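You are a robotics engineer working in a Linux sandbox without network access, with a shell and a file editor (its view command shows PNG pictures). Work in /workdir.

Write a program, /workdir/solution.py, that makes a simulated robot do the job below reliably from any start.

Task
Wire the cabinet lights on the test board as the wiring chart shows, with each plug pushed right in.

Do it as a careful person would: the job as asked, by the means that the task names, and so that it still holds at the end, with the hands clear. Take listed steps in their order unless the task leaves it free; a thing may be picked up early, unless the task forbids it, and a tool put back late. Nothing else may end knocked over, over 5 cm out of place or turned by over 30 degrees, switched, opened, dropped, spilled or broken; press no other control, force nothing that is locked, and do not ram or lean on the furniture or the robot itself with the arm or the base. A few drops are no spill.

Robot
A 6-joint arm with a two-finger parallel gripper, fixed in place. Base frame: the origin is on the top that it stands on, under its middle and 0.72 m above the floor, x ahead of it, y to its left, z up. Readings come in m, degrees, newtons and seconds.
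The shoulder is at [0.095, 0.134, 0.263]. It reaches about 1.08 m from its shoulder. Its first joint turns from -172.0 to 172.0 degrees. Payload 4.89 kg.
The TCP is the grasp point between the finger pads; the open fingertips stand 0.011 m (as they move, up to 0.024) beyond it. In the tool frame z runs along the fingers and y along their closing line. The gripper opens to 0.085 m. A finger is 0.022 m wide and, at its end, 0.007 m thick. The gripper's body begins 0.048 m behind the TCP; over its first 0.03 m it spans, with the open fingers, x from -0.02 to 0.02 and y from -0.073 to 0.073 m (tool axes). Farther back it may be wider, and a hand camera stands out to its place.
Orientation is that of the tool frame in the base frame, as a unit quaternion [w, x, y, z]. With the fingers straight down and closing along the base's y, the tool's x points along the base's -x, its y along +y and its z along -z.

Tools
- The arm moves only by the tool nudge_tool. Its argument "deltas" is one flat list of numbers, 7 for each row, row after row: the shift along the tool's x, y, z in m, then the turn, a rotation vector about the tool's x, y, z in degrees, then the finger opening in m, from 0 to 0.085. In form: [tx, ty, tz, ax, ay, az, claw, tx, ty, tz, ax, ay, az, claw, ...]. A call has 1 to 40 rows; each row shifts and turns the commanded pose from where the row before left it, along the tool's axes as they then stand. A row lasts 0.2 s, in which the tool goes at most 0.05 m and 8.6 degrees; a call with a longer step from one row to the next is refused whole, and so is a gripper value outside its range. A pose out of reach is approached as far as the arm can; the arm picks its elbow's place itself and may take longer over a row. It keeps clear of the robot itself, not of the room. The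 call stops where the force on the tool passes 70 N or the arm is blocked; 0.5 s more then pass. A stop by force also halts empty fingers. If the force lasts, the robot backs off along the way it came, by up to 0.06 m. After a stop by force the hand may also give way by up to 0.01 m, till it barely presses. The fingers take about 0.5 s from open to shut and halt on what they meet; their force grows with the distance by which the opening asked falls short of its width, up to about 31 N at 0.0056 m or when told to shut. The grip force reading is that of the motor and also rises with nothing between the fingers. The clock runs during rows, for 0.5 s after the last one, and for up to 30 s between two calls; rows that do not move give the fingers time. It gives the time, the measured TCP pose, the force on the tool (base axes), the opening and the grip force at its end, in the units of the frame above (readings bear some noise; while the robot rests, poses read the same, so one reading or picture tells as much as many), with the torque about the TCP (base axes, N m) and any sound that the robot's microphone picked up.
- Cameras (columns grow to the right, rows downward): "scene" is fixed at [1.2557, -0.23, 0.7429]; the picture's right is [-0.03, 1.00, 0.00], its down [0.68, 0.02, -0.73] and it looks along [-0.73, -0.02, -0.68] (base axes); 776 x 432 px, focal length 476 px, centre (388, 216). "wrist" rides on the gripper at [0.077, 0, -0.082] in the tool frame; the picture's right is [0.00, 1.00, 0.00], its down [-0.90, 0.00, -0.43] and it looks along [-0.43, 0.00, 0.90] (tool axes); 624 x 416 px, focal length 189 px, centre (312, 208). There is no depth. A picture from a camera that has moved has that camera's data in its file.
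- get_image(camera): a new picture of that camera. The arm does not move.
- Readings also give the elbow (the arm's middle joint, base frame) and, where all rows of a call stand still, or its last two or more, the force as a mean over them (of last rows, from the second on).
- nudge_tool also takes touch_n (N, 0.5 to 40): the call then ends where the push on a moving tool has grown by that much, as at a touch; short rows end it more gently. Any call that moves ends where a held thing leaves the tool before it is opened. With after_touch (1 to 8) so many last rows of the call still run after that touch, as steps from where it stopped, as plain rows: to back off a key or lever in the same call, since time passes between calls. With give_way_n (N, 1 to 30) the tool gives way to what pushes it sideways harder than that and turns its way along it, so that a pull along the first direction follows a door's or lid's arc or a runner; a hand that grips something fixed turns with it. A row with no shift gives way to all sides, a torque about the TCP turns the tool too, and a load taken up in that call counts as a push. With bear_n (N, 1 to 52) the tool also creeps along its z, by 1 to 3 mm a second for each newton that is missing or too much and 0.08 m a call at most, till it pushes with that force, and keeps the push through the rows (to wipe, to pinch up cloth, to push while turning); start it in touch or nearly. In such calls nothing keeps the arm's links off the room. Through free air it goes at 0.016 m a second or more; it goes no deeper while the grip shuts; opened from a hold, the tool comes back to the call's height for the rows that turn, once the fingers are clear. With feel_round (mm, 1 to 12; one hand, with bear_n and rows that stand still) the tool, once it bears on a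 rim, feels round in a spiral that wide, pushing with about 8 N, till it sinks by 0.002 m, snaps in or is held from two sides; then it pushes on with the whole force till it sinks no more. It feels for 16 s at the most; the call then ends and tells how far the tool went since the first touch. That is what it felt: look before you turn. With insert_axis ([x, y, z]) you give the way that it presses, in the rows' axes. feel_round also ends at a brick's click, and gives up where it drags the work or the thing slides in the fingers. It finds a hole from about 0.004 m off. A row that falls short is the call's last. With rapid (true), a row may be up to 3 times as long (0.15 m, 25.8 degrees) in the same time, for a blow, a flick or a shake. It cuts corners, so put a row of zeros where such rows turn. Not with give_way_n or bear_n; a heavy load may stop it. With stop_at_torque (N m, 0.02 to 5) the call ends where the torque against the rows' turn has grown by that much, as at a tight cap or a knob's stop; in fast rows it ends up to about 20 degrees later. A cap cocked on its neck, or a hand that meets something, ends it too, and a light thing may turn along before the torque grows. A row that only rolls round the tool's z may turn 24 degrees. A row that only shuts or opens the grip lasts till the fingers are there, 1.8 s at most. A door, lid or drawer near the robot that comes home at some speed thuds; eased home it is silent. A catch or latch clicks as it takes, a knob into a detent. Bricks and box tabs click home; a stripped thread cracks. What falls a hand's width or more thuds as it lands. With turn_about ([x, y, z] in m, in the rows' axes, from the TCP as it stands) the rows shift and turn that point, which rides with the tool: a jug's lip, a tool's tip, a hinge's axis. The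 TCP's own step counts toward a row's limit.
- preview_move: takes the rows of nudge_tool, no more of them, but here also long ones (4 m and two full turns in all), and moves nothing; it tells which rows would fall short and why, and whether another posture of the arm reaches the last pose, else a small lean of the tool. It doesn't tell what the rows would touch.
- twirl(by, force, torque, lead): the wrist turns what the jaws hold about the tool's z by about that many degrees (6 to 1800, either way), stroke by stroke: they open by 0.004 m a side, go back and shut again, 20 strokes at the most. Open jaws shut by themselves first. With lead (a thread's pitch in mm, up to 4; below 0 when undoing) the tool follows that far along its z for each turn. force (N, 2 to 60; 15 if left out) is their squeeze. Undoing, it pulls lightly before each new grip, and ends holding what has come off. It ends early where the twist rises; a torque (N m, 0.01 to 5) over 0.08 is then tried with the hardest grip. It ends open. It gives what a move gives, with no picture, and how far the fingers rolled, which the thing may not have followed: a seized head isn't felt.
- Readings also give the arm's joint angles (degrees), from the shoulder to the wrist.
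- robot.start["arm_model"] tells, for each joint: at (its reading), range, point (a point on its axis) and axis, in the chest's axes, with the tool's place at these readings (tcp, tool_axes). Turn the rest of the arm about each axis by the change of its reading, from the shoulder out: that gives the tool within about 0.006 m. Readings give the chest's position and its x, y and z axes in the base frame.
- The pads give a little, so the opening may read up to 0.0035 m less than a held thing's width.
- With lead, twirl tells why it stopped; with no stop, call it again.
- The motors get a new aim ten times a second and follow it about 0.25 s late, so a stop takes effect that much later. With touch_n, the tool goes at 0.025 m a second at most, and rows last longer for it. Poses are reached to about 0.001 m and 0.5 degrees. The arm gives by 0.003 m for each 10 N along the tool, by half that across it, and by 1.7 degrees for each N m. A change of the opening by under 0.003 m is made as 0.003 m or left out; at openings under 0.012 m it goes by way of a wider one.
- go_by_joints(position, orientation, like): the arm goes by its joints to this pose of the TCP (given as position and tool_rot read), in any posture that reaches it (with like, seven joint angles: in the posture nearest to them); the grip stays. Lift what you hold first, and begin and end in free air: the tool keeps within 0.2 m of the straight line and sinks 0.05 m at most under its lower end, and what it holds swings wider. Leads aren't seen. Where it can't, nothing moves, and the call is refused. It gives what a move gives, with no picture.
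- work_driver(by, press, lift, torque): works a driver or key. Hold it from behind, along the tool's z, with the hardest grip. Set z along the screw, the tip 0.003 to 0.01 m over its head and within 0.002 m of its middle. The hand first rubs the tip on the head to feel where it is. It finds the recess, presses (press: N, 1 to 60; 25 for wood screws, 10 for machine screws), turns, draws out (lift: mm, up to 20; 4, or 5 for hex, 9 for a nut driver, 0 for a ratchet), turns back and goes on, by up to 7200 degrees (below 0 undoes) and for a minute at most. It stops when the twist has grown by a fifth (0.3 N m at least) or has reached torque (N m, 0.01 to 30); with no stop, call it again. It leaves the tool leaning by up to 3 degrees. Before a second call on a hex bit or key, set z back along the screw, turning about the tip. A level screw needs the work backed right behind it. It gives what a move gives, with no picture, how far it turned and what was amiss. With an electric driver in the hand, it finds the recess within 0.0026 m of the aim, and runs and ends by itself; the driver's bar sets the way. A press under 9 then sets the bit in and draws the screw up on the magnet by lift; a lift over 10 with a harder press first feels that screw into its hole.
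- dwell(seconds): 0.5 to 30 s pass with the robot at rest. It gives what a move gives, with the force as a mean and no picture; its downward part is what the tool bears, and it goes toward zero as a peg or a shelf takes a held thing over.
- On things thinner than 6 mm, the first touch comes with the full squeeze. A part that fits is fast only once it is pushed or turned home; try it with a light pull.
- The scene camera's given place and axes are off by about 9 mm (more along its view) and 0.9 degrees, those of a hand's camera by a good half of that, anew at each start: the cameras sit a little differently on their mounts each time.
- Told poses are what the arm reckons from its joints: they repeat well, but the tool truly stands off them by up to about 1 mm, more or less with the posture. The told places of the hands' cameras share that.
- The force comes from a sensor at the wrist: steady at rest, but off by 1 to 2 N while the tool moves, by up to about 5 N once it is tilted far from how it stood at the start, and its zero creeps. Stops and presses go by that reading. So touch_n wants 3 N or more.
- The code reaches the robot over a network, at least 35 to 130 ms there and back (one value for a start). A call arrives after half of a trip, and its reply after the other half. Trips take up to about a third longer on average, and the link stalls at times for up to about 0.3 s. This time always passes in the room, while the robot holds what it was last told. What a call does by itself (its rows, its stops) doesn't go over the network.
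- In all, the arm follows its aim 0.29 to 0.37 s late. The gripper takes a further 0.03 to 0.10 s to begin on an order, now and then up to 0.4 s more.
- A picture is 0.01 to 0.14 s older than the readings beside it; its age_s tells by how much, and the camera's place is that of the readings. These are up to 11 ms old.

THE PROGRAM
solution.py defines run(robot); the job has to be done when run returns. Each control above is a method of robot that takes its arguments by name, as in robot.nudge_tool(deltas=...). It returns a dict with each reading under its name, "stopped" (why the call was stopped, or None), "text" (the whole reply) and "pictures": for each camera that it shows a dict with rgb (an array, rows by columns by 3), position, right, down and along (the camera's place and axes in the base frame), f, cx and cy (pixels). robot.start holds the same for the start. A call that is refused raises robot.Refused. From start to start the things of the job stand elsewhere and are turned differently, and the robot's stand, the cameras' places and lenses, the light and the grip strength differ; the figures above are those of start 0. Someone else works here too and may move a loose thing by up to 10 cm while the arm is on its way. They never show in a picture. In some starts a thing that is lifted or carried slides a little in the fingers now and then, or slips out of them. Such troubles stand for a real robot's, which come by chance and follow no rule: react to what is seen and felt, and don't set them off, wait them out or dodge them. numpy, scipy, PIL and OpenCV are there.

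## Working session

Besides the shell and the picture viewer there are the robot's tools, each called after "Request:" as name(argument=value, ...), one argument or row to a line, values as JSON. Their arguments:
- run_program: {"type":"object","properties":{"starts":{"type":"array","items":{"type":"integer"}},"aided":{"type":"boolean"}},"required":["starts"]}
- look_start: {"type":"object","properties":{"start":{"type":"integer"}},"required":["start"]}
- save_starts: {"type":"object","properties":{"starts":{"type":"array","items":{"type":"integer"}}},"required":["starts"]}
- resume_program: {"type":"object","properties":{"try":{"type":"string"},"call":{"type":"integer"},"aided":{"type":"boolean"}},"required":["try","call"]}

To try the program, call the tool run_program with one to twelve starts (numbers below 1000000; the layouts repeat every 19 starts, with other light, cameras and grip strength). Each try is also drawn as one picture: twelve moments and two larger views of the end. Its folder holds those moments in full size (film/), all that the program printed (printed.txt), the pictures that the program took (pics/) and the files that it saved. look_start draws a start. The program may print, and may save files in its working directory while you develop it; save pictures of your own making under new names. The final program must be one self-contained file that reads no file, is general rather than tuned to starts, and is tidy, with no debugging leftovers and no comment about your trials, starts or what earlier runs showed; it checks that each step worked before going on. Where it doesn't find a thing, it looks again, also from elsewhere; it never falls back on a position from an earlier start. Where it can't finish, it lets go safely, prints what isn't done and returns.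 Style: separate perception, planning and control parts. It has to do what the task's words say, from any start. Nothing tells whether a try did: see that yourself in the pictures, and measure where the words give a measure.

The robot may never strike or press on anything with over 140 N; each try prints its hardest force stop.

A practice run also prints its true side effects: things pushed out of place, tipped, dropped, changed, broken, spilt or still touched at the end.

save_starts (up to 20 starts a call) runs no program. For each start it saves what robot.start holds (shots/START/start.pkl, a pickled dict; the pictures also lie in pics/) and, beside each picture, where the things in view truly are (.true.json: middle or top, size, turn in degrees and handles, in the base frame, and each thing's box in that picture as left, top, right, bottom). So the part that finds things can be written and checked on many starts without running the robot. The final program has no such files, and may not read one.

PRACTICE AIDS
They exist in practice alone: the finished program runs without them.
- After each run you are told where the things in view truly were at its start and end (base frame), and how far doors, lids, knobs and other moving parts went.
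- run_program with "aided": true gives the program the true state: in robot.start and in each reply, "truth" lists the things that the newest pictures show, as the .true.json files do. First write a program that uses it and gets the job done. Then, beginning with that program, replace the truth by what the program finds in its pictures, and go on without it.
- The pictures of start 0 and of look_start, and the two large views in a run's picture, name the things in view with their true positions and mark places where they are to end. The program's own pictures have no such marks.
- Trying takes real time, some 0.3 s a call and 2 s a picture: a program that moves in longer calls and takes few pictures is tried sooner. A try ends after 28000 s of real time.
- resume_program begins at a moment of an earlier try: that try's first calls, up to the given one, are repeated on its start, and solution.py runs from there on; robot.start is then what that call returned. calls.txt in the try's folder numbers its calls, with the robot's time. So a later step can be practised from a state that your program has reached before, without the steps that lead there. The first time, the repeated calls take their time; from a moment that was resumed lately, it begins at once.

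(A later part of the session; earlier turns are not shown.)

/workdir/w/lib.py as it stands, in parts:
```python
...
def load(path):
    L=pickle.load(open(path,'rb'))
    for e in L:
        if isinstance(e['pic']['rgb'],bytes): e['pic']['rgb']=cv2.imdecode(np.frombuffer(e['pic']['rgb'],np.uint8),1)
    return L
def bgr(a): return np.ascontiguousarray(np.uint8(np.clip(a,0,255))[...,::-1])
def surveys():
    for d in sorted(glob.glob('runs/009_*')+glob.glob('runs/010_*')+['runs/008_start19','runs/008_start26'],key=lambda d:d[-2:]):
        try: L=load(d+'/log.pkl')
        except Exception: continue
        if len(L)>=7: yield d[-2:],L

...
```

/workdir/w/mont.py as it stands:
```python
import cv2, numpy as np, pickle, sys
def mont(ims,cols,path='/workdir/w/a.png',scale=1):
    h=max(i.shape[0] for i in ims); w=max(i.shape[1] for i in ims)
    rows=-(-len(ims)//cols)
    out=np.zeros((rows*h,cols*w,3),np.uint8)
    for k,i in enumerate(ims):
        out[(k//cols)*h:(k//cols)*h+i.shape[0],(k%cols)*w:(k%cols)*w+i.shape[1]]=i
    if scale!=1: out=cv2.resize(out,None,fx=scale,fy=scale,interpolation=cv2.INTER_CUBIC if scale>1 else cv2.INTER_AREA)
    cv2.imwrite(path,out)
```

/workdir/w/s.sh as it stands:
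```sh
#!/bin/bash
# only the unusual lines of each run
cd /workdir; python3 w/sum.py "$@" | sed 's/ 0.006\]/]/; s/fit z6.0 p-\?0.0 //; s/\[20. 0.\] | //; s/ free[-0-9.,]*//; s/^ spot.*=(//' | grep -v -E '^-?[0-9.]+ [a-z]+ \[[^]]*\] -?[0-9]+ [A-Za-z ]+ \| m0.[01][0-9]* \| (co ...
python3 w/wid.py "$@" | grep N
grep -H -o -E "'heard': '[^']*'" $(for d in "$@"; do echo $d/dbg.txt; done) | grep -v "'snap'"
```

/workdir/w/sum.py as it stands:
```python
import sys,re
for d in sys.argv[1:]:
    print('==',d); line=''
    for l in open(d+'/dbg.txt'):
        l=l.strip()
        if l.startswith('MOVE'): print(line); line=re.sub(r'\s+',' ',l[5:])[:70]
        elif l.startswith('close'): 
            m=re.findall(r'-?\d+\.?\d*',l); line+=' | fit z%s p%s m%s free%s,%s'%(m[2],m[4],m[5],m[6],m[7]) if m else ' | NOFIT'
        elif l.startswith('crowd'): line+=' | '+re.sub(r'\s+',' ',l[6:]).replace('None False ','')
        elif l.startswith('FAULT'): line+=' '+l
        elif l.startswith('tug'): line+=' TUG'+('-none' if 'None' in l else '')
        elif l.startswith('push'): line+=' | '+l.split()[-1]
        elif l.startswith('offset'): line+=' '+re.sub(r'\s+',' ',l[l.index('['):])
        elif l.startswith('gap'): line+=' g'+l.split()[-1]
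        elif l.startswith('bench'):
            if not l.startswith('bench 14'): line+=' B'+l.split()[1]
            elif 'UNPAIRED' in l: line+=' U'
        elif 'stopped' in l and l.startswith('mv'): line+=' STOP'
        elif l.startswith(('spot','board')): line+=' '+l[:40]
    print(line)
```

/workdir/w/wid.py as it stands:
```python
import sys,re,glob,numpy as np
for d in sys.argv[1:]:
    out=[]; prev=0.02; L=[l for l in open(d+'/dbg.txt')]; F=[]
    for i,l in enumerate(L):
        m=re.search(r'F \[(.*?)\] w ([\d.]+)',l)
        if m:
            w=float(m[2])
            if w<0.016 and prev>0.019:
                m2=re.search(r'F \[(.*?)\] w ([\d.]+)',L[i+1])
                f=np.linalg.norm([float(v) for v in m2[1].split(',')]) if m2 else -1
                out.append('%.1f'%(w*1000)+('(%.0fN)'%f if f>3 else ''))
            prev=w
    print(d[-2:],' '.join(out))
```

```bash
cd /workdir; w/s.sh runs/020_start{67,87,71,72}; python3 w/sum.py runs/020_start75 | sed 's/ 0.006\]/]/; s/fit z6.0 p-\?0.0 //; s/\[20. 0.\] | //; s/ free[-0-9.,]*//; s/^ spot.*=(//' | cut -c1-250; grep -n "passed its limit" runs/020_start75/dbg.txt | cut -c1-130
```

```text
== runs/020_start67
0 B6 B12
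3.0 white [ 0.147 -0.222] -60 A out | m0.033 | cord across False [8. 0.] TUG STOP
3.0 white [ 0.165 -0.255] -83 A out | m0.029 | cord across False [8. 0.] TUG STOP
3.0 white [ 0.116 -0.147] -75 A out | m0.031 | cord across False [8. 0.] TUG STOP
3.0 white [ 0.106 -0.158] -60 A out | m0.039 | cord across False [8. 0.] TUG STOP
3.0 white [ 0.112 -0.166] -60 A out | m0.035 | cord across False [8. 0.] TUG STOP
3.0 white [ 0.116 -0.193] -52 A out | fit z11.2 p1.5 m0.051 | cord across True [8. 0.] | in [ 1.1 -0.2 0.7] g-0.29 g0.25 g0.0 g-0.09 g-0.21 g-0.1 g0.31 g-0.22 g-0.04 g-0.0 g0.28 g-0.15 g0.1 g0.05 g0.1
== runs/020_start87
 B6 B10
-6.0 blue [0.127 0.042] 60 DIMMER sensor | m0.056 | in [ 0.8 -1.4 0.3] g7.4 g7.24 g-0.21
0.4 white [0.053 0.199] 0 DIMMER stove | m0.053 | in [ 0.5 -1.4 0.2] g-0.3 B13 B13
3.0 white [ 0.133 -0.047] -67 DIMMER sink | m0.044 | cord across False [8. 0.] TUG STOP
3.0 white [ 0.155 -0.083] -75 DIMMER sink | m0.046 | cord across False [8. 0.] TUG STOP
3.0 white [ 0.127 -0.092] -67 DIMMER sink | m0.048 | cord across False [8. 0.] TUG STOP
3.0 white [ 0.145 -0.12] -75 DIMMER sink | fit z10.1 p-4.3 m0.067 | cord across True [8. 0.] | in [-1.6 -1.2 1.8] g-0.05
3.0 white [0.055 0.248] -52 D in | m0.054 | cord across False [8. 0.] TUG STOP
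-6.0 white [0.078 0.214] -52 D in | m0.055 | in [-0.8 -1.2 0.2] g-0.06 g-0.36 g-0.21 g-0.4 g-0.11 g0.05 g-0.2 g-0.29 g-0.31 g0.05 g0.16 g-0.07 g0.15 g-0.02 g0.29
== runs/020_start71
 B6 B10
1.1 blue [0.047 0.031] -15 DIMMER sensor | m0.052 | in [0.2 0.3 0.1] g-0.05 B13 B13 B13
-5.0 white [ 0.088 -0.141] -30 DIMMER sink | m0.04 | cord beside False [8. 0.] | in [0.8 0.5 0.9] g-0.05 g-0.24 g-0.15 g-0.31 g-0.1 g-0.24 g-0.05 g-0.07 g0.21 g-0.14 g-0.09 g0.0 g-0.0 g0.09 g-0.15
== runs/020_start72
 B6 B11
3.0 white [ 0.098 -0.145] 45 DIMMER sink | m0.04 | cord across False [8. 0.] TUG STOP
3.0 white [ 0.112 -0.114] 0 DIMMER sink | m0.048 | cord across False [8. 0.] TUG STOP
-5.0 white [ 0.149 -0.118] -38 DIMMER sink | m0.037 | in [0.6 0.4 0.4] g0.11 g0.13 g-0.1 g-0.04 g0.19 g0.11 g0.26 g0.16 g0.3 g0.37 g-0.05 g0.49 g0.16 g0.36 g0.41
87 12.0 12.0 12.0 12.0 12.0 12.0 12.0 12.0 12.4(9N) 12.4(9N) 12.0 12.0 12.0 12.0 12.4 12.0
== runs/020_start75
0 B6 B10
0.0 white [ 0.096 -0.255] 22 A out | m0.052 | in [ 0.9 -1.3 0.6] g0.15
-6.0 white [ 0.118 -0.313] 38 B in | m0.042 | in [ 1.7 -1.3 0.4] g0.09
0.0 white [ 0.062 -0.354] 0 B out | m0.065 | in [ 0.6 -1.5 0.7] g0.03
-6.0 white [ 0.066 -0.414] 15 C in | m0.063 | [30. 0.] | in [ 1.7 -1.2 0.6] g0.39
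0.0 blue [0.121 0.049] 7 DIMMER sensor | m0.079 | in [ 0.5 -1.2 0. ] g0.01
-6.0 blue [0.102 0.11] -45 MOTION SENSOR out | m0.048 | in [-0.4 -1.4 0.6] g0.14
0.0 white [0.098 0.181] -8 DIMMER stove | m0.055 | in [ 0.9 -1.4 0.3] g0.06
-6.0 white [0.104 0.232] -67 D in | m0.058 | in [-0.8 -1.4 0.6] g-0.19
0.0 white [0.098 0.311] -8 D out | m0.089 | [8. 0.] | in [ 0.7 -1.4 0.4] g-0.54
-6.0 white [0.094 0.366] -52 E in | m0.088 | in [ 0.3 -1.4 0.6] g-0.04
0.4 white [ 0.064 -0.152] 30 DIMMER sink | m0.067 | in [ 1.5 -1.2 0.4] g0.05
-6.0 white [ 0.106 -0.2] 52 A in | m0.042 | in [ 0.9 -1.4 0.3] g0.16 B13 B13 B13
6.9 black [ 0.106 -0.04] -15 DIMMER power | m0.139 | in [-0.2 -1.2 0.7] g0.09
6.0 black [ 0.043 -0.048] -15 POWER SUPPLY out | m0.129 | plug False [8. 0.] TUG STOP
3.0 black [ 0.074 -0.065] 7 POWER SUPPLY out | m0.102 | cord across False [8. 0.] TUG STOP
-5.0 black [ 0.106 -0.066] 30 POWER SUPPLY out | m0.104 | cord across False [8. 0.] TUG STOP
-5.0 black [ 0.123 -0.071] 45 POWER SUPPLY out | m0.107 | cord beside False [8. 0.] | in [ 0.9 -1.4 0.1] g0.15 g0.4 g-0.25 g0.4 g0.15 g-0.15 g0.1 g-0.14 g0.2 g-0.14 STOP STOP g-0.3 STOP STOP g-0.26 STOP STOP g4.59 STOP STOP STOP g1.7 STOP STOP STOP g
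-6.0 black [ 0.082 -0.096] 22 POWER SUPPLY out | m0.148 | in [-0.1 -1.1 0.6] g-0.08 B15 gNone
-6.0 white [ 0.051 -0.159] -15 A in | m0.07 | in [ 0.4 -1.4 0.5] g0.21 g0.59 g0.2 g0.22 g0.28 g0.25 g0.2 g-0.1 g-0.04 g0.05 g-0.3 g-0.19 g0.15 g-0.45 g-0.06
534:  mv t599.4 [41.2, 26.5, 63.3] ylr -0.3 20.6 -5.4 off [-3.1, -30.5, -13.3] F [0.5, -21.4, -3.4] w 0.0324 stopped in row 2: the
535:  mv t600.8 [40.2, 26.6, 61.8] ylr -0.2 20.4 -4.0 off [-4.1, -30.4, -14.8] F [-0.8, -23.7, -3.3] w 0.0309 stopped in row 3: th
538:  mv t602.4 [39.6, 31.3, 55.6] ylr -0.3 20.5 -6.6 off [-4.7, -98.7, -21.0] F [0.2, -27.4, -1.7] w 0.0339 stopped in row 3: the
539:  mv t603.7 [39.0, 30.0, 50.7] ylr -0.2 20.6 -5.1 off [-5.3, -100.0, -25.9] F [-0.2, -27.3, -0.7] w 0.0309 stopped in row 4: t
542:  mv t604.8 [38.3, 31.6, 48.1] ylr 0.2 21.0 -8.4 off [-6.0, -169.4, -28.5] F [1.3, -25.8, 1.1] w 0.0324 stopped in row 2: the 
543:  mv t606.2 [37.8, 28.8, 48.2] ylr 0.1 20.9 -4.8 off [-6.5, -172.2, -28.4] F [1.8, -19.0, -0.8] w 0.0321 stopped in row 4: the
546:  mv t607.4 [37.9, 28.5, 46.5] ylr 0.1 20.8 -7.6 off [-4.4, -172.5, -38.9] F [3.3, -18.4, 0.1] w 0.0312 stopped in row 3: the 
549:  mv t611.1 [44.9, 32.3, 65.7] ylr -0.0 21.3 -11.0 off [0.6, -168.7, -10.9] F [-1.4, -29.3, -4.4] w 0.0327 stopped in row 3: t
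550:  mv t612.5 [42.7, 32.7, 56.4] ylr -0.5 20.9 -5.6 off [-1.6, -168.3, -20.2] F [-0.9, -29.8, -1.1] w 0.0333 stopped in row 5: t
553:  mv t613.8 [39.1, 33.1, 49.4] ylr -0.1 21.0 -8.8 off [-0.3, -167.9, -36.0] F [0.0, -25.0, -1.9] w 0.0336 stopped in row 3: th
556:  mv t617.5 [47.4, 32.8, 69.6] ylr -0.1 21.5 -11.8 off [3.1, -168.2, -7.0] F [3.4, -26.4, -6.1] w 0.0324 stopped in row 2: the
557:  mv t619.0 [43.7, 34.6, 59.8] ylr -0.2 20.5 -5.6 off [-0.6, -166.4, -16.8] F [-1.0, -27.9, -3.3] w 0.0339 stopped in row 5: t
560:  mv t620.1 [40.3, 38.7, 52.8] ylr 0.0 20.8 -8.9 off [-2.0, -162.3, -32.6] F [-0.6, -30.7, -1.6] w 0.0336 stopped in row 3: th
```

```bash
cd /workdir; sed -n '515,575p' runs/020_start75/dbg.txt | cut -c1-150; sed -n '534p' runs/020_start75/dbg.txt | cut -c120-500; cat > w/v6.py <<'E'
from lib import *
L=load(sys.argv[1]+'/log.pkl'); ims=[]
for k in map(int,sys.argv[2:]):
    im=bgr(L[k]['pic']['rgb'])[60:330,130:-130].copy(); cv2.putText(im,str(k),(5,20),0,0.6,(0,0,255),2); ims.append(im)
mont(ims,3,scale=1.15)
E
```

```text
  mv t589.2 [44.5, -243.6, 76.3] ylr -0.0 20.0 0.1 off [0.2, 0.4, -0.3] F [0.6, -0.3, -0.9] w 0.0207  
  pic 80 wrist
gap A out 0.15
  mv t590.5 [44.6, -206.3, 76.1] ylr -0.0 20.0 0.1 off [0.3, -0.3, -0.5] F [-0.1, -0.3, -0.3] w 0.0207  
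  pic 81 wrist
gap A in -0.15
  mv t591.9 [64.7, -134.6, 88.2] ylr 0.0 8.1 0.1 off [-0.2, 0.4, 0.1] F [0.3, 0.0, -0.3] w 0.0207  
  pic 82 wrist
gap POWER SUPPLY out 0.1
  mv t593.4 [44.7, -57.3, 76.7] ylr -0.1 19.8 -0.2 off [0.4, -0.3, 0.1] F [0.6, -0.5, -0.2] w 0.0207  
  pic 83 wrist
gap DIMMER sink -0.14
  mv t594.7 [44.3, -19.6, 76.3] ylr 0.1 19.8 -0.3 off [0.0, -0.6, -0.3] F [0.5, -0.4, -0.7] w 0.0207  
  pic 84 wrist
gap DIMMER power 0.2
  mv t596.1 [44.2, 13.5, 73.2] ylr -0.1 19.9 -1.2 off [-0.1, -5.5, -3.4] F [0.2, -18.3, -4.1] w 0.0228  
  mv t598.0 [43.4, 17.4, 75.3] ylr -0.2 20.3 -0.3 off [-0.9, -1.6, -1.3] F [-0.4, -25.4, -6.1] w 0.024  
  pic 85 wrist
gap DIMMER sensor -0.14
  mv t599.4 [41.2, 26.5, 63.3] ylr -0.3 20.6 -5.4 off [-3.1, -30.5, -13.3] F [0.5, -21.4, -3.4] w 0.0324 stopped in row 2: the force on the tool passe
  mv t600.8 [40.2, 26.6, 61.8] ylr -0.2 20.4 -4.0 off [-4.1, -30.4, -14.8] F [-0.8, -23.7, -3.3] w 0.0309 stopped in row 3: the force on the tool pass
  pic 86 wrist
gap DIMMER stove -0.3
  mv t602.4 [39.6, 31.3, 55.6] ylr -0.3 20.5 -6.6 off [-4.7, -98.7, -21.0] F [0.2, -27.4, -1.7] w 0.0339 stopped in row 3: the force on the tool passe
  mv t603.7 [39.0, 30.0, 50.7] ylr -0.2 20.6 -5.1 off [-5.3, -100.0, -25.9] F [-0.2, -27.3, -0.7] w 0.0309 stopped in row 4: the force on the tool pas
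  pic 87 wrist
gap MOTION SENSOR out -0.26
  mv t604.8 [38.3, 31.6, 48.1] ylr 0.2 21.0 -8.4 off [-6.0, -169.4, -28.5] F [1.3, -25.8, 1.1] w 0.0324 stopped in row 2: the force on the tool passed
  mv t606.2 [37.8, 28.8, 48.2] ylr 0.1 20.9 -4.8 off [-6.5, -172.2, -28.4] F [1.8, -19.0, -0.8] w 0.0321 stopped in row 4: the force on the tool passe
  pic 88 wrist
gap D in 4.59
  mv t607.4 [37.9, 28.5, 46.5] ylr 0.1 20.8 -7.6 off [-4.4, -172.5, -38.9] F [3.3, -18.4, 0.1] w 0.0312 stopped in row 3: the force on the tool passed
  mv t608.5 [37.7, 27.1, 46.2] ylr -0.2 21.1 -7.2 off [-0.2, -1.4, -0.3] F [0.5, -23.2, 0.0] w 0.024  
  mv t610.1 [49.0, 25.9, 77.2] ylr 0.2 21.4 -7.9 off [-3.1, -7.5, -6.4] F [-2.5, -35.8, -10.5] w 0.0255  
  mv t611.1 [44.9, 32.3, 65.7] ylr -0.0 21.3 -11.0 off [0.6, -168.7, -10.9] F [-1.4, -29.3, -4.4] w 0.0327 stopped in row 3: the force on the tool pas
  mv t612.5 [42.7, 32.7, 56.4] ylr -0.5 20.9 -5.6 off [-1.6, -168.3, -20.2] F [-0.9, -29.8, -1.1] w 0.0333 stopped in row 5: the force on the tool pas
  pic 89 wrist
gap D in 1.7
  mv t613.8 [39.1, 33.1, 49.4] ylr -0.1 21.0 -8.8 off [-0.3, -167.9, -36.0] F [0.0, -25.0, -1.9] w 0.0336 stopped in row 3: the force on the tool pass
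  mv t615.6 [39.4, 31.6, 49.3] ylr -0.2 20.9 -9.1 off [0.3, -1.5, -0.1] F [0.9, -33.4, -0.3] w 0.0249  
  mv t616.5 [50.5, 30.3, 78.1] ylr -0.2 21.1 -9.7 off [-3.0, -8.5, -8.2] F [-4.2, -49.0, -14.7] w 0.0261  
  mv t617.5 [47.4, 32.8, 69.6] ylr -0.1 21.5 -11.8 off [3.1, -168.2, -7.0] F [3.4, -26.4, -6.1] w 0.0324 stopped in row 2: the force on the tool passe
  mv t619.0 [43.7, 34.6, 59.8] ylr -0.2 20.5 -5.6 off [-0.6, -166.4, -16.8] F [-1.0, -27.9, -3.3] w 0.0339 stopped in row 5: the force on the tool pas
  pic 90 wrist
gap D in 4.59
  mv t620.1 [40.3, 38.7, 52.8] ylr 0.0 20.8 -8.9 off [-2.0, -162.3, -32.6] F [-0.6, -30.7, -1.6] w 0.0336 stopped in row 3: the force on the tool pass
  mv t621.3 [41.8, 47.8, 56.5] ylr 0.2 20.7 -7.2 off [1.5, 9.1, 3.7] F [0.7, -2.8, -0.8] w 0.0216  {'heard': 'pop'}
  mv t622.2 [55.8, 52.8, 93.4] ylr 0.0 20.5 -7.0 off [1.3, 8.3, 3.7] F [0.2, 0.0, -0.6] w 0.0213  
  mv t624.4 [43.9, 295.4, 76.6] ylr 0.2 20.1 -0.3 off [-0.4, -0.6, -0.0] F [0.1, 0.2, -0.2] w 0.0213  
  pic 91 wrist
gap E in -0.04
  mv t625.9 [64.7, 239.2, 89.1] ylr 0.2 8.0 0.1 off [-0.2, 0.2, 1.0] F [0.3, 0.7, -0.1] w 0.0213  
  pic 92 wrist
gap D out -0.11
  mv t627.3 [44.0, 201.2, 76.9] ylr 0.1 20.0 0.4 off [-0.3, 0.2, 0.3] F [0.5, 0.0, -0.6] w 0.0213  
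  pic 93 wrist
gap D in -0.29
  mv t628.8 [44.4, 130.5, 76.4] ylr 0.1 20.0 -0.1 off [0.1, 0.5, -0.2] F [0.4, 0.3, -0.9] w 0.0213  
  pic 94 wrist
gap MOTION SENSOR out -0.3
  mv t630.4 [43.9, 56.8, 76.5] ylr 0.1 20.0 -0.1 off [-0.4, -0.2, -0.1] F [0.3, 0.4, -0.4] w 0.0213  
 2: the force on the tool passed its limit at 84 N (the readings are from after the stop); the commanded pose is now the measured one 
```

```bash
cd /workdir; wc -l src/*; cat src/e_arm.py; cat src/g_job.py
```

```text
  128 src/a_head.py
  217 src/b_board.py
  377 src/c_leads.py
  210 src/d_plan.py
  128 src/e_arm.py
  178 src/f_skills.py
  233 src/g_job.py
   30 src/x_exp.py
   33 src/x_fault.py
   28 src/x_survey.py
   21 src/z_dbg.py
 1583 total

# ======================================================================================
# Control: the arm
# ======================================================================================

class Arm:
    """Moves the hand through poses given in the board frame, and takes its pictures."""

    STEP, TURN, ROWS = 0.045, np.radians(8.2), 40

    def __init__(self, robot):
        self.robot, self.frame, self.mount = robot, Frame(), np.zeros(6)
        self.reading = robot.start
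        self.opening = min(self.reading["width"], 0.085)
        self.aim = self._measured()
        model = robot.start["arm_model"]
        self.pivot = np.add(self.reading["chest position"], model["point"][0])[:2]
        self.side_offset = np.subtract(model["tcp"], model["point"][0]) @ model["axis"][1]
        self.heard = ""

    def _measured(self):
        w, x, y, z = self.reading["tool_rot"]
        return np.array(self.reading["position"]), Rotation.from_quat([x, y, z, w]).as_matrix()

    @property
    def pose(self):
        """Where the hand is."""
        return Hand.from_axes(*self.frame.from_base(*self._measured()))

    @property
    def target(self):
        """Where the hand was last told to be."""
        return Hand.from_axes(*self.frame.from_base(*self.aim))

    @property
    def force(self):
        return turn_z(-self.frame.yaw) @ self.reading["ft_force"]

    @property
    def width(self):
        return self.reading["width"]

    def wrist_angle(self, hand):
        """The last joint's angle with the hand upright at this place and yaw."""
        x, y = self.frame.to_base(hand.place, np.eye(3))[0][:2] - self.pivot
        swing = np.arctan2(y, x) - np.arcsin(min(self.side_offset / np.hypot(x, y), 1.0))
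        return wrap(swing - self.frame.yaw - hand.yaw)

    def drawn_in(self, hand, radius):
        """The pose moved toward the arm's first joint, if it is farther from it than radius."""
        outward = hand.place[:2] - self.frame.from_base((*self.pivot, 0.0), np.eye(3))[0][:2]
        return hand.shifted(*outward * min(radius / np.linalg.norm(outward) - 1, 0.0))

    def _rows(self, legs, longest_turn=TURN):
        """Rows along the legs (hand, opening, longest step), and the aim that each leaves."""
        start, (place, axes), rows, aims = self.target, self.aim, [], []
        for goal, opening, step in legs:
            turn = wrap(goal.yaw - start.yaw)
            wrist_turn = self.wrist_angle(goal) - self.wrist_angle(start)
            turn += 2 * np.pi * np.round((-wrist_turn - turn) / (2 * np.pi))
            shift = goal.place - start.place
            turns = np.array([turn, goal.lean - start.lean, goal.roll - start.roll])
            count = int(max(np.linalg.norm(shift) / step, np.linalg.norm(turns) / longest_turn)) + 1
            for part in np.arange(1, count + 1) / count:
                hand = Hand(start.place + part * shift, *(start.yaw, start.lean, start.roll) + part * turns)
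                new_place, new_axes = self.frame.to_base(hand.place, hand.axes)
                spin = Rotation.from_matrix(axes.T @ new_axes).as_rotvec()
                spin *= min(1.0, 1.04 * longest_turn / (np.linalg.norm(spin) + 1e-9))
                rows.append([*(axes.T @ (new_place - place)), *np.degrees(spin), opening])
                place, axes = new_place, axes @ Rotation.from_rotvec(spin).as_matrix()
                aims.append((place, axes))
            start = goal
        return rows, aims

    def leg(self, hand, opening=None, step=STEP):
        return hand, self.opening if opening is None else opening, step

    def follow(self, *legs, pressing=False, **options):
        """Runs the legs; tells whether the hand got to their end."""
        rows, aims = self._rows(legs)
        for first in range(0, len(rows), self.ROWS):
            part = rows[first:first + self.ROWS]
            self.reading = self.robot.nudge_tool(deltas=[float(v) for row in part for v in row], **options)
            self.aim, self.opening = aims[first + len(part) - 1], part[-1][6]
            self.heard += str(self.reading.get("heard", ""))
            #DBG dbg_move(self)
            place, axes = self._measured()
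            off = place - self.aim[0]
            twist = Rotation.from_matrix(self.aim[1].T @ axes).as_rotvec()
            astray = np.linalg.norm(off) > 0.004 or np.linalg.norm(twist) > np.radians(2)
            if self.reading["stopped"] or (astray and not pressing):
                self.aim = place, axes
                return False
            if not pressing:
                self.aim = self.aim[0] + 0.4 * off, self.aim[1] @ Rotation.from_rotvec(0.3 * twist).as_matrix()
        return True

    def move(self, hand, opening=None, step=STEP, **options):
        return self.follow(self.leg(hand, opening, step), **options)

    def go(self, *hands, opening=None, **options):
        """Moves through the poses and settles at the last."""
        return self.follow(*(self.leg(hand, opening) for hand in hands + hands[-1:]), **options)

    def visit(self, hand):
        """Takes the open hand to a pose in free air; where the straight way leads out of
        reach, it finishes turning first."""
        if not self.go(hand, opening=OPENING):
            self.go(replace(hand, place=self.target.place), hand)

    def grasp(self, opening):
        """Shuts or opens the fingers where the hand is."""
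        return self.move(self.target, opening, pressing=True)

    def reaches(self, hands):
        """Whether the arm could go through these poses from where it is."""
        rows, _ = self._rows([self.leg(hand, step=0.2) for hand in hands], np.radians(40))
        reply = self.robot.preview_move(deltas=[float(v) for row in rows for v in row])
        return "fall short" not in reply["text"]

    def picture(self, camera="wrist"):
        picture = self.robot.get_image(camera=camera)["pictures"][camera]
        #DBG dbg_picture(self, picture, camera)
        return picture

    def view(self):
        return View(self.picture(), self.frame, self.mount)



# ======================================================================================
# The job
# ======================================================================================

class Job:
    """Looks, chooses the next move, makes it, and looks again, till the chart is met."""

    SWEEPS = ((0.24, -0.03, -0.3), (-0.4, -0.17, 0.08, 0.33), (0.18, -0.1, -0.35))

    def __init__(self, robot):
        self.arm, self.bench = Arm(robot), Bench()
        self.hands = Hands(self.arm)
        self.sweeps = itertools.cycle(self.SWEEPS)
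        self.setbacks, self.leans, self.home = [], {}, {}

    def rise(self, height):
        """Goes up and outward alike, which keeps the upper arm from swinging back."""
        arm = self.arm
        up = max(height - arm.pose.place[2], 0.0)
        outward = heading(np.radians(arm.reading["joint angles"][0]) - arm.frame.yaw)
        arm.move(arm.drawn_in(arm.target.shifted(*up * outward, up), 0.8))

    def find_board(self):
        """Finds the board roughly from afar, then exactly, along with the wrist camera's seat."""
        arm, scene = self.arm, self.arm.reading["pictures"]["scene"]
        self.rise(0.3)
        rough = spot_board(scene) or spot_board(arm.picture("scene"))
        if not rough:
            x, y, _ = View(scene).on_level(np.array([(scene["cx"], scene["cy"])]), 0.0)[0]
            rough = Frame(x, y, arm.pose.yaw)
        for attempt in range(3):
            arm.frame = rough
            arm.go(arm.target.at_height(max(arm.target.place[2], 0.3)),
                   arm.drawn_in(Hand((0.04, 0.05 * attempt, 0.3)), 0.8), opening=OPENING)
            seen = spot_board(arm.picture(), from_hand=True) or spot_board(arm.picture("scene"))
            if seen:
                rough = arm.frame = seen
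                if self.measure_board(0.125 + 0.015 * attempt):
                    return True
        return False

    def measure_board(self, height):
        def camera_over(y, yaw=0.0):
            return arm.drawn_in(Hand((*(-0.035, y) + CAMERA_ON_HAND[0] * heading(yaw), height), yaw), 0.89)

        arm, pictures = self.arm, []
        turned = min((camera_over(0.02 * s, s * np.pi / 2) for s in (-1, 1)),
                     key=lambda hand: abs(arm.wrist_angle(hand)))
        for hand in (turned, camera_over(-0.22), camera_over(0.0), camera_over(0.23)):
            arm.go(hand)
            pictures.append(arm.picture())
        mount = fit_mount(pictures, arm.frame)
        frame = mount is not None and fit_board(pictures[1:], arm.frame, mount)
        #DBG dbg('board', frame, mount)
        if frame:
            arm.frame, arm.mount = frame, mount
        return bool(frame)

    def glance(self, y, height=0.183):
        """Looks at the strip of the table round y."""
        arm = self.arm
        arm.go(arm.target.at_height(max(arm.target.place[2], 0.09)),
               arm.drawn_in(Hand((0.172, np.clip(y, -0.4, 0.33), height)), 0.895), opening=OPENING)
        self.bench.update(arm.view())
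        #DBG dbg_bench(self.bench)

    def sweep(self):
        """Looks at the whole table, from other places each time."""
        stations = next(self.sweeps)
        for y in sorted(stations, reverse=bool(self.arm.pose.place[1] > 0)):
            self.glance(y)

    def look_closely(self, plug):
        """A plug's exact pose from two close views, or None if it no longer lies there."""
        arm, tops = self.arm, []
        for lean in (USUAL_LEAN, 0.0):
            middle = arm.drawn_in(close_view(plug, lean, self.setbacks_of(plug)), 0.85)
            hands = sorted((middle.stepped(y=side * HALF_BASELINE) for side in (-1, 1)),
                           key=lambda hand: np.linalg.norm(hand.place - arm.pose.place))
            if arm.reaches(hands):
                break
        for hand in hands:
            arm.visit(hand)
            tops.append(TopView(arm.view(), plug.place, 0.07, 0.0005))
            #DBG dbg_tag('close', plug.colour, plug.place, plug.yaw)
        guesses = [found for top in tops for found in find_plugs(top)
                   if found.colour == plug.colour and found.distance(plug) < 0.015]
        fits = [fit_plug(tops, guess) for guess in guesses]
        pose, misfit = min(fits, key=lambda fit: fit[1], default=(None, 1.0))
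        #DBG dbg('close', [(np.round(p.place * 1000, 1).tolist(), round(np.degrees(p.yaw), 1), round(np.degrees(p.pitch), 1), round(m, 3), p.free) for p, m in fits[:1]])
        return pose if misfit < 0.3 else None

    def gap_at(self, socket):
        """How far the plug stands out of a socket, or None if there is none."""
        arm = self.arm
        camera = Hand((0.0, SOCKET_Y[socket], 0.18), lean=self.leans[socket])
        arm.visit(camera.stepped(*-CAMERA_ON_HAND))
        gap = socket_gap(arm.view(), socket)
        #DBG dbg_tag('seat', socket, 20); dbg('gap', socket, gap and round(gap * 1000, 2))
        return gap

    def secure(self, socket):
        """Checks that a plug is right in, and presses it if not; tells whether it is in."""
        gap = self.gap_at(socket)
        for force in (32.0, 45.0):
            if gap is not None and gap > SEATED_TOLERANCE:
                self.hands.press_home(Grip.on(Plug.seated(socket, gap), self.leans[socket], 0.0, 0.0), force)
                gap = self.gap_at(socket)
        plug = self.bench.seated[socket]
        self.home[socket] = gap is not None and gap < 2 * SEATED_TOLERANCE
        if gap is None or gap > PIN_LENGTH[plug.colour] / 2:
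            self.bench.forget(plug)
        if gap is not None and not self.home[socket]:
            self.unplug(plug, gap)
        return self.home[socket]

    def setbacks_of(self, plug):
        return sum(plug.distance(earlier) < 0.01 for earlier in self.setbacks)

    def plug_in(self, plug, socket):
        """Tries to bring a loose plug home in a socket."""
        bench, hands, tries = self.bench, self.hands, self.setbacks_of(plug)
        pose = self.look_closely(plug)
        if not pose and tries < 2:
            return False
        crowd = pose and crowding(bench, plug, pose)
        grip = pose and hands.choose_grip(pose, socket, bool(crowd))
        #DBG dbg('crowd', crowd, pose and pose.raised, grip and np.degrees([grip.lean, grip.hand.roll]))
        if not grip or tries % 3 == 2 or (crowd in ("plug", "cord across") and not pose.raised and tries < 2):
            hands.tug(*plan_tug(bench, plug))
            return False
        grip = hands.take(grip)
        if not grip:
            return False
        if not (hands.carry(grip, socket) and hands.insert(grip, socket)):
            hands.lay_down(grip, free_spot(bench, plug))
            return False
        bench.seat(plug, socket)
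        self.leans[socket] = grip.lean
        return self.secure(socket)

    def unplug(self, plug, gap=0.0):
        """Tries to take a plug out of its socket and lay it on the table."""
        grip = self.hands.take(Grip.on(Plug.seated(plug.socket, gap), self.leans[plug.socket], 0.0, 0.0))
        if grip:
            self.hands.draw_back(grip, before_socket(plug.socket, 0.01)[0])
            self.hands.lay_down(grip, free_spot(self.bench, plug))
            self.bench.forget(plug)
        return bool(grip)

    def next_move(self):
        def cost(move):
            travel = abs(move.plug.place[1] - self.arm.pose.place[1])
            return move.cost + 2.0 * travel + 4.0 * self.setbacks_of(move.plug)

        moves = [move for move in possible_moves(self.bench) if self.setbacks_of(move.plug) < 7]
        return min(moves, key=cost, default=None)

    def make(self, move):
        """Makes a move and looks at what came of it."""
        #DBG dbg('MOVE', round(move.cost, 1), move.plug.colour, move.plug.place.round(3), round(np.degrees(move.plug.yaw)), move.socket)
        plug, lead = move.plug, self.bench.lead_of(move.plug)
        involved = [end.place[1] for end in lead.plugs] + [SOCKET_Y.get(move.socket, plug.place[1])]
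        if not (self.plug_in(plug, move.socket) if move.socket else self.unplug(plug)):
            self.setbacks.append(plug)
        self.glance((min(involved) + max(involved)) / 2)

    def take_stock(self):
        """Looks again where the plugs seen are more or fewer than the chart needs."""
        bench = self.bench
        if len(bench.plugs) > len(SOCKET_Y):
            for plug in bench.unpaired:
                if plug.socket:
                    self.secure(plug.socket)
        if len(bench.plugs) != len(SOCKET_Y):
            self.sweep()

    def all_secure(self):
        sockets = sorted(SOCKET_Y, key=SOCKET_Y.get, reverse=bool(self.arm.pose.place[1] > 0))
        return all(map(self.secure, sockets))

    def search(self, attempt):
        """Looks all over again and, if that has not helped, first draws out a cord's unseen end."""
        unpaired = self.bench.unpaired
        if attempt > 1 and unpaired and len(self.bench.seated) < len(SOCKET_Y):
            self.hands.tug(*plan_haul(unpaired[attempt % len(unpaired)]))
        self.sweep()

    def wire(self):
        """Works till every lead has been seen right in its sockets, or the attempts are spent."""
        searches = 0
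        for _ in range(60):
            self.take_stock()
            if move := self.next_move():
                self.make(move)
                searches = 0
            elif not missing_links(self.bench):
                if self.all_secure():
                    return
            elif searches < 5:
                searches += 1
                self.search(searches)
            else:
                return

    def clear_hands(self):
        arm = self.arm
        if arm.opening == 0:
            self.hands.put_down()
        arm.go(arm.drawn_in(arm.target.at_height(max(arm.target.place[2], 0.16)), 0.85))

    def undone(self):
        missing = missing_links(self.bench)
        return [f"{row[0]} lead {row[1]} - {row[2]}" for row in CHART
                if row in missing or not all(map(self.home.get, row[1:]))]


def run(robot):
    job = Job(robot)
    try:
        if job.find_board():
            job.wire()
        else:
            print("The test board was not found.")
    except robot.Refused as refusal:
        print("The robot refused a move:", refusal)
    finally:
        #DBG dbg_save()
        job.clear_hands()
    undone = job.undone()
    print("Not done: " + "; ".join(undone) if undone else "All leads are plugged in as the chart shows.")
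```

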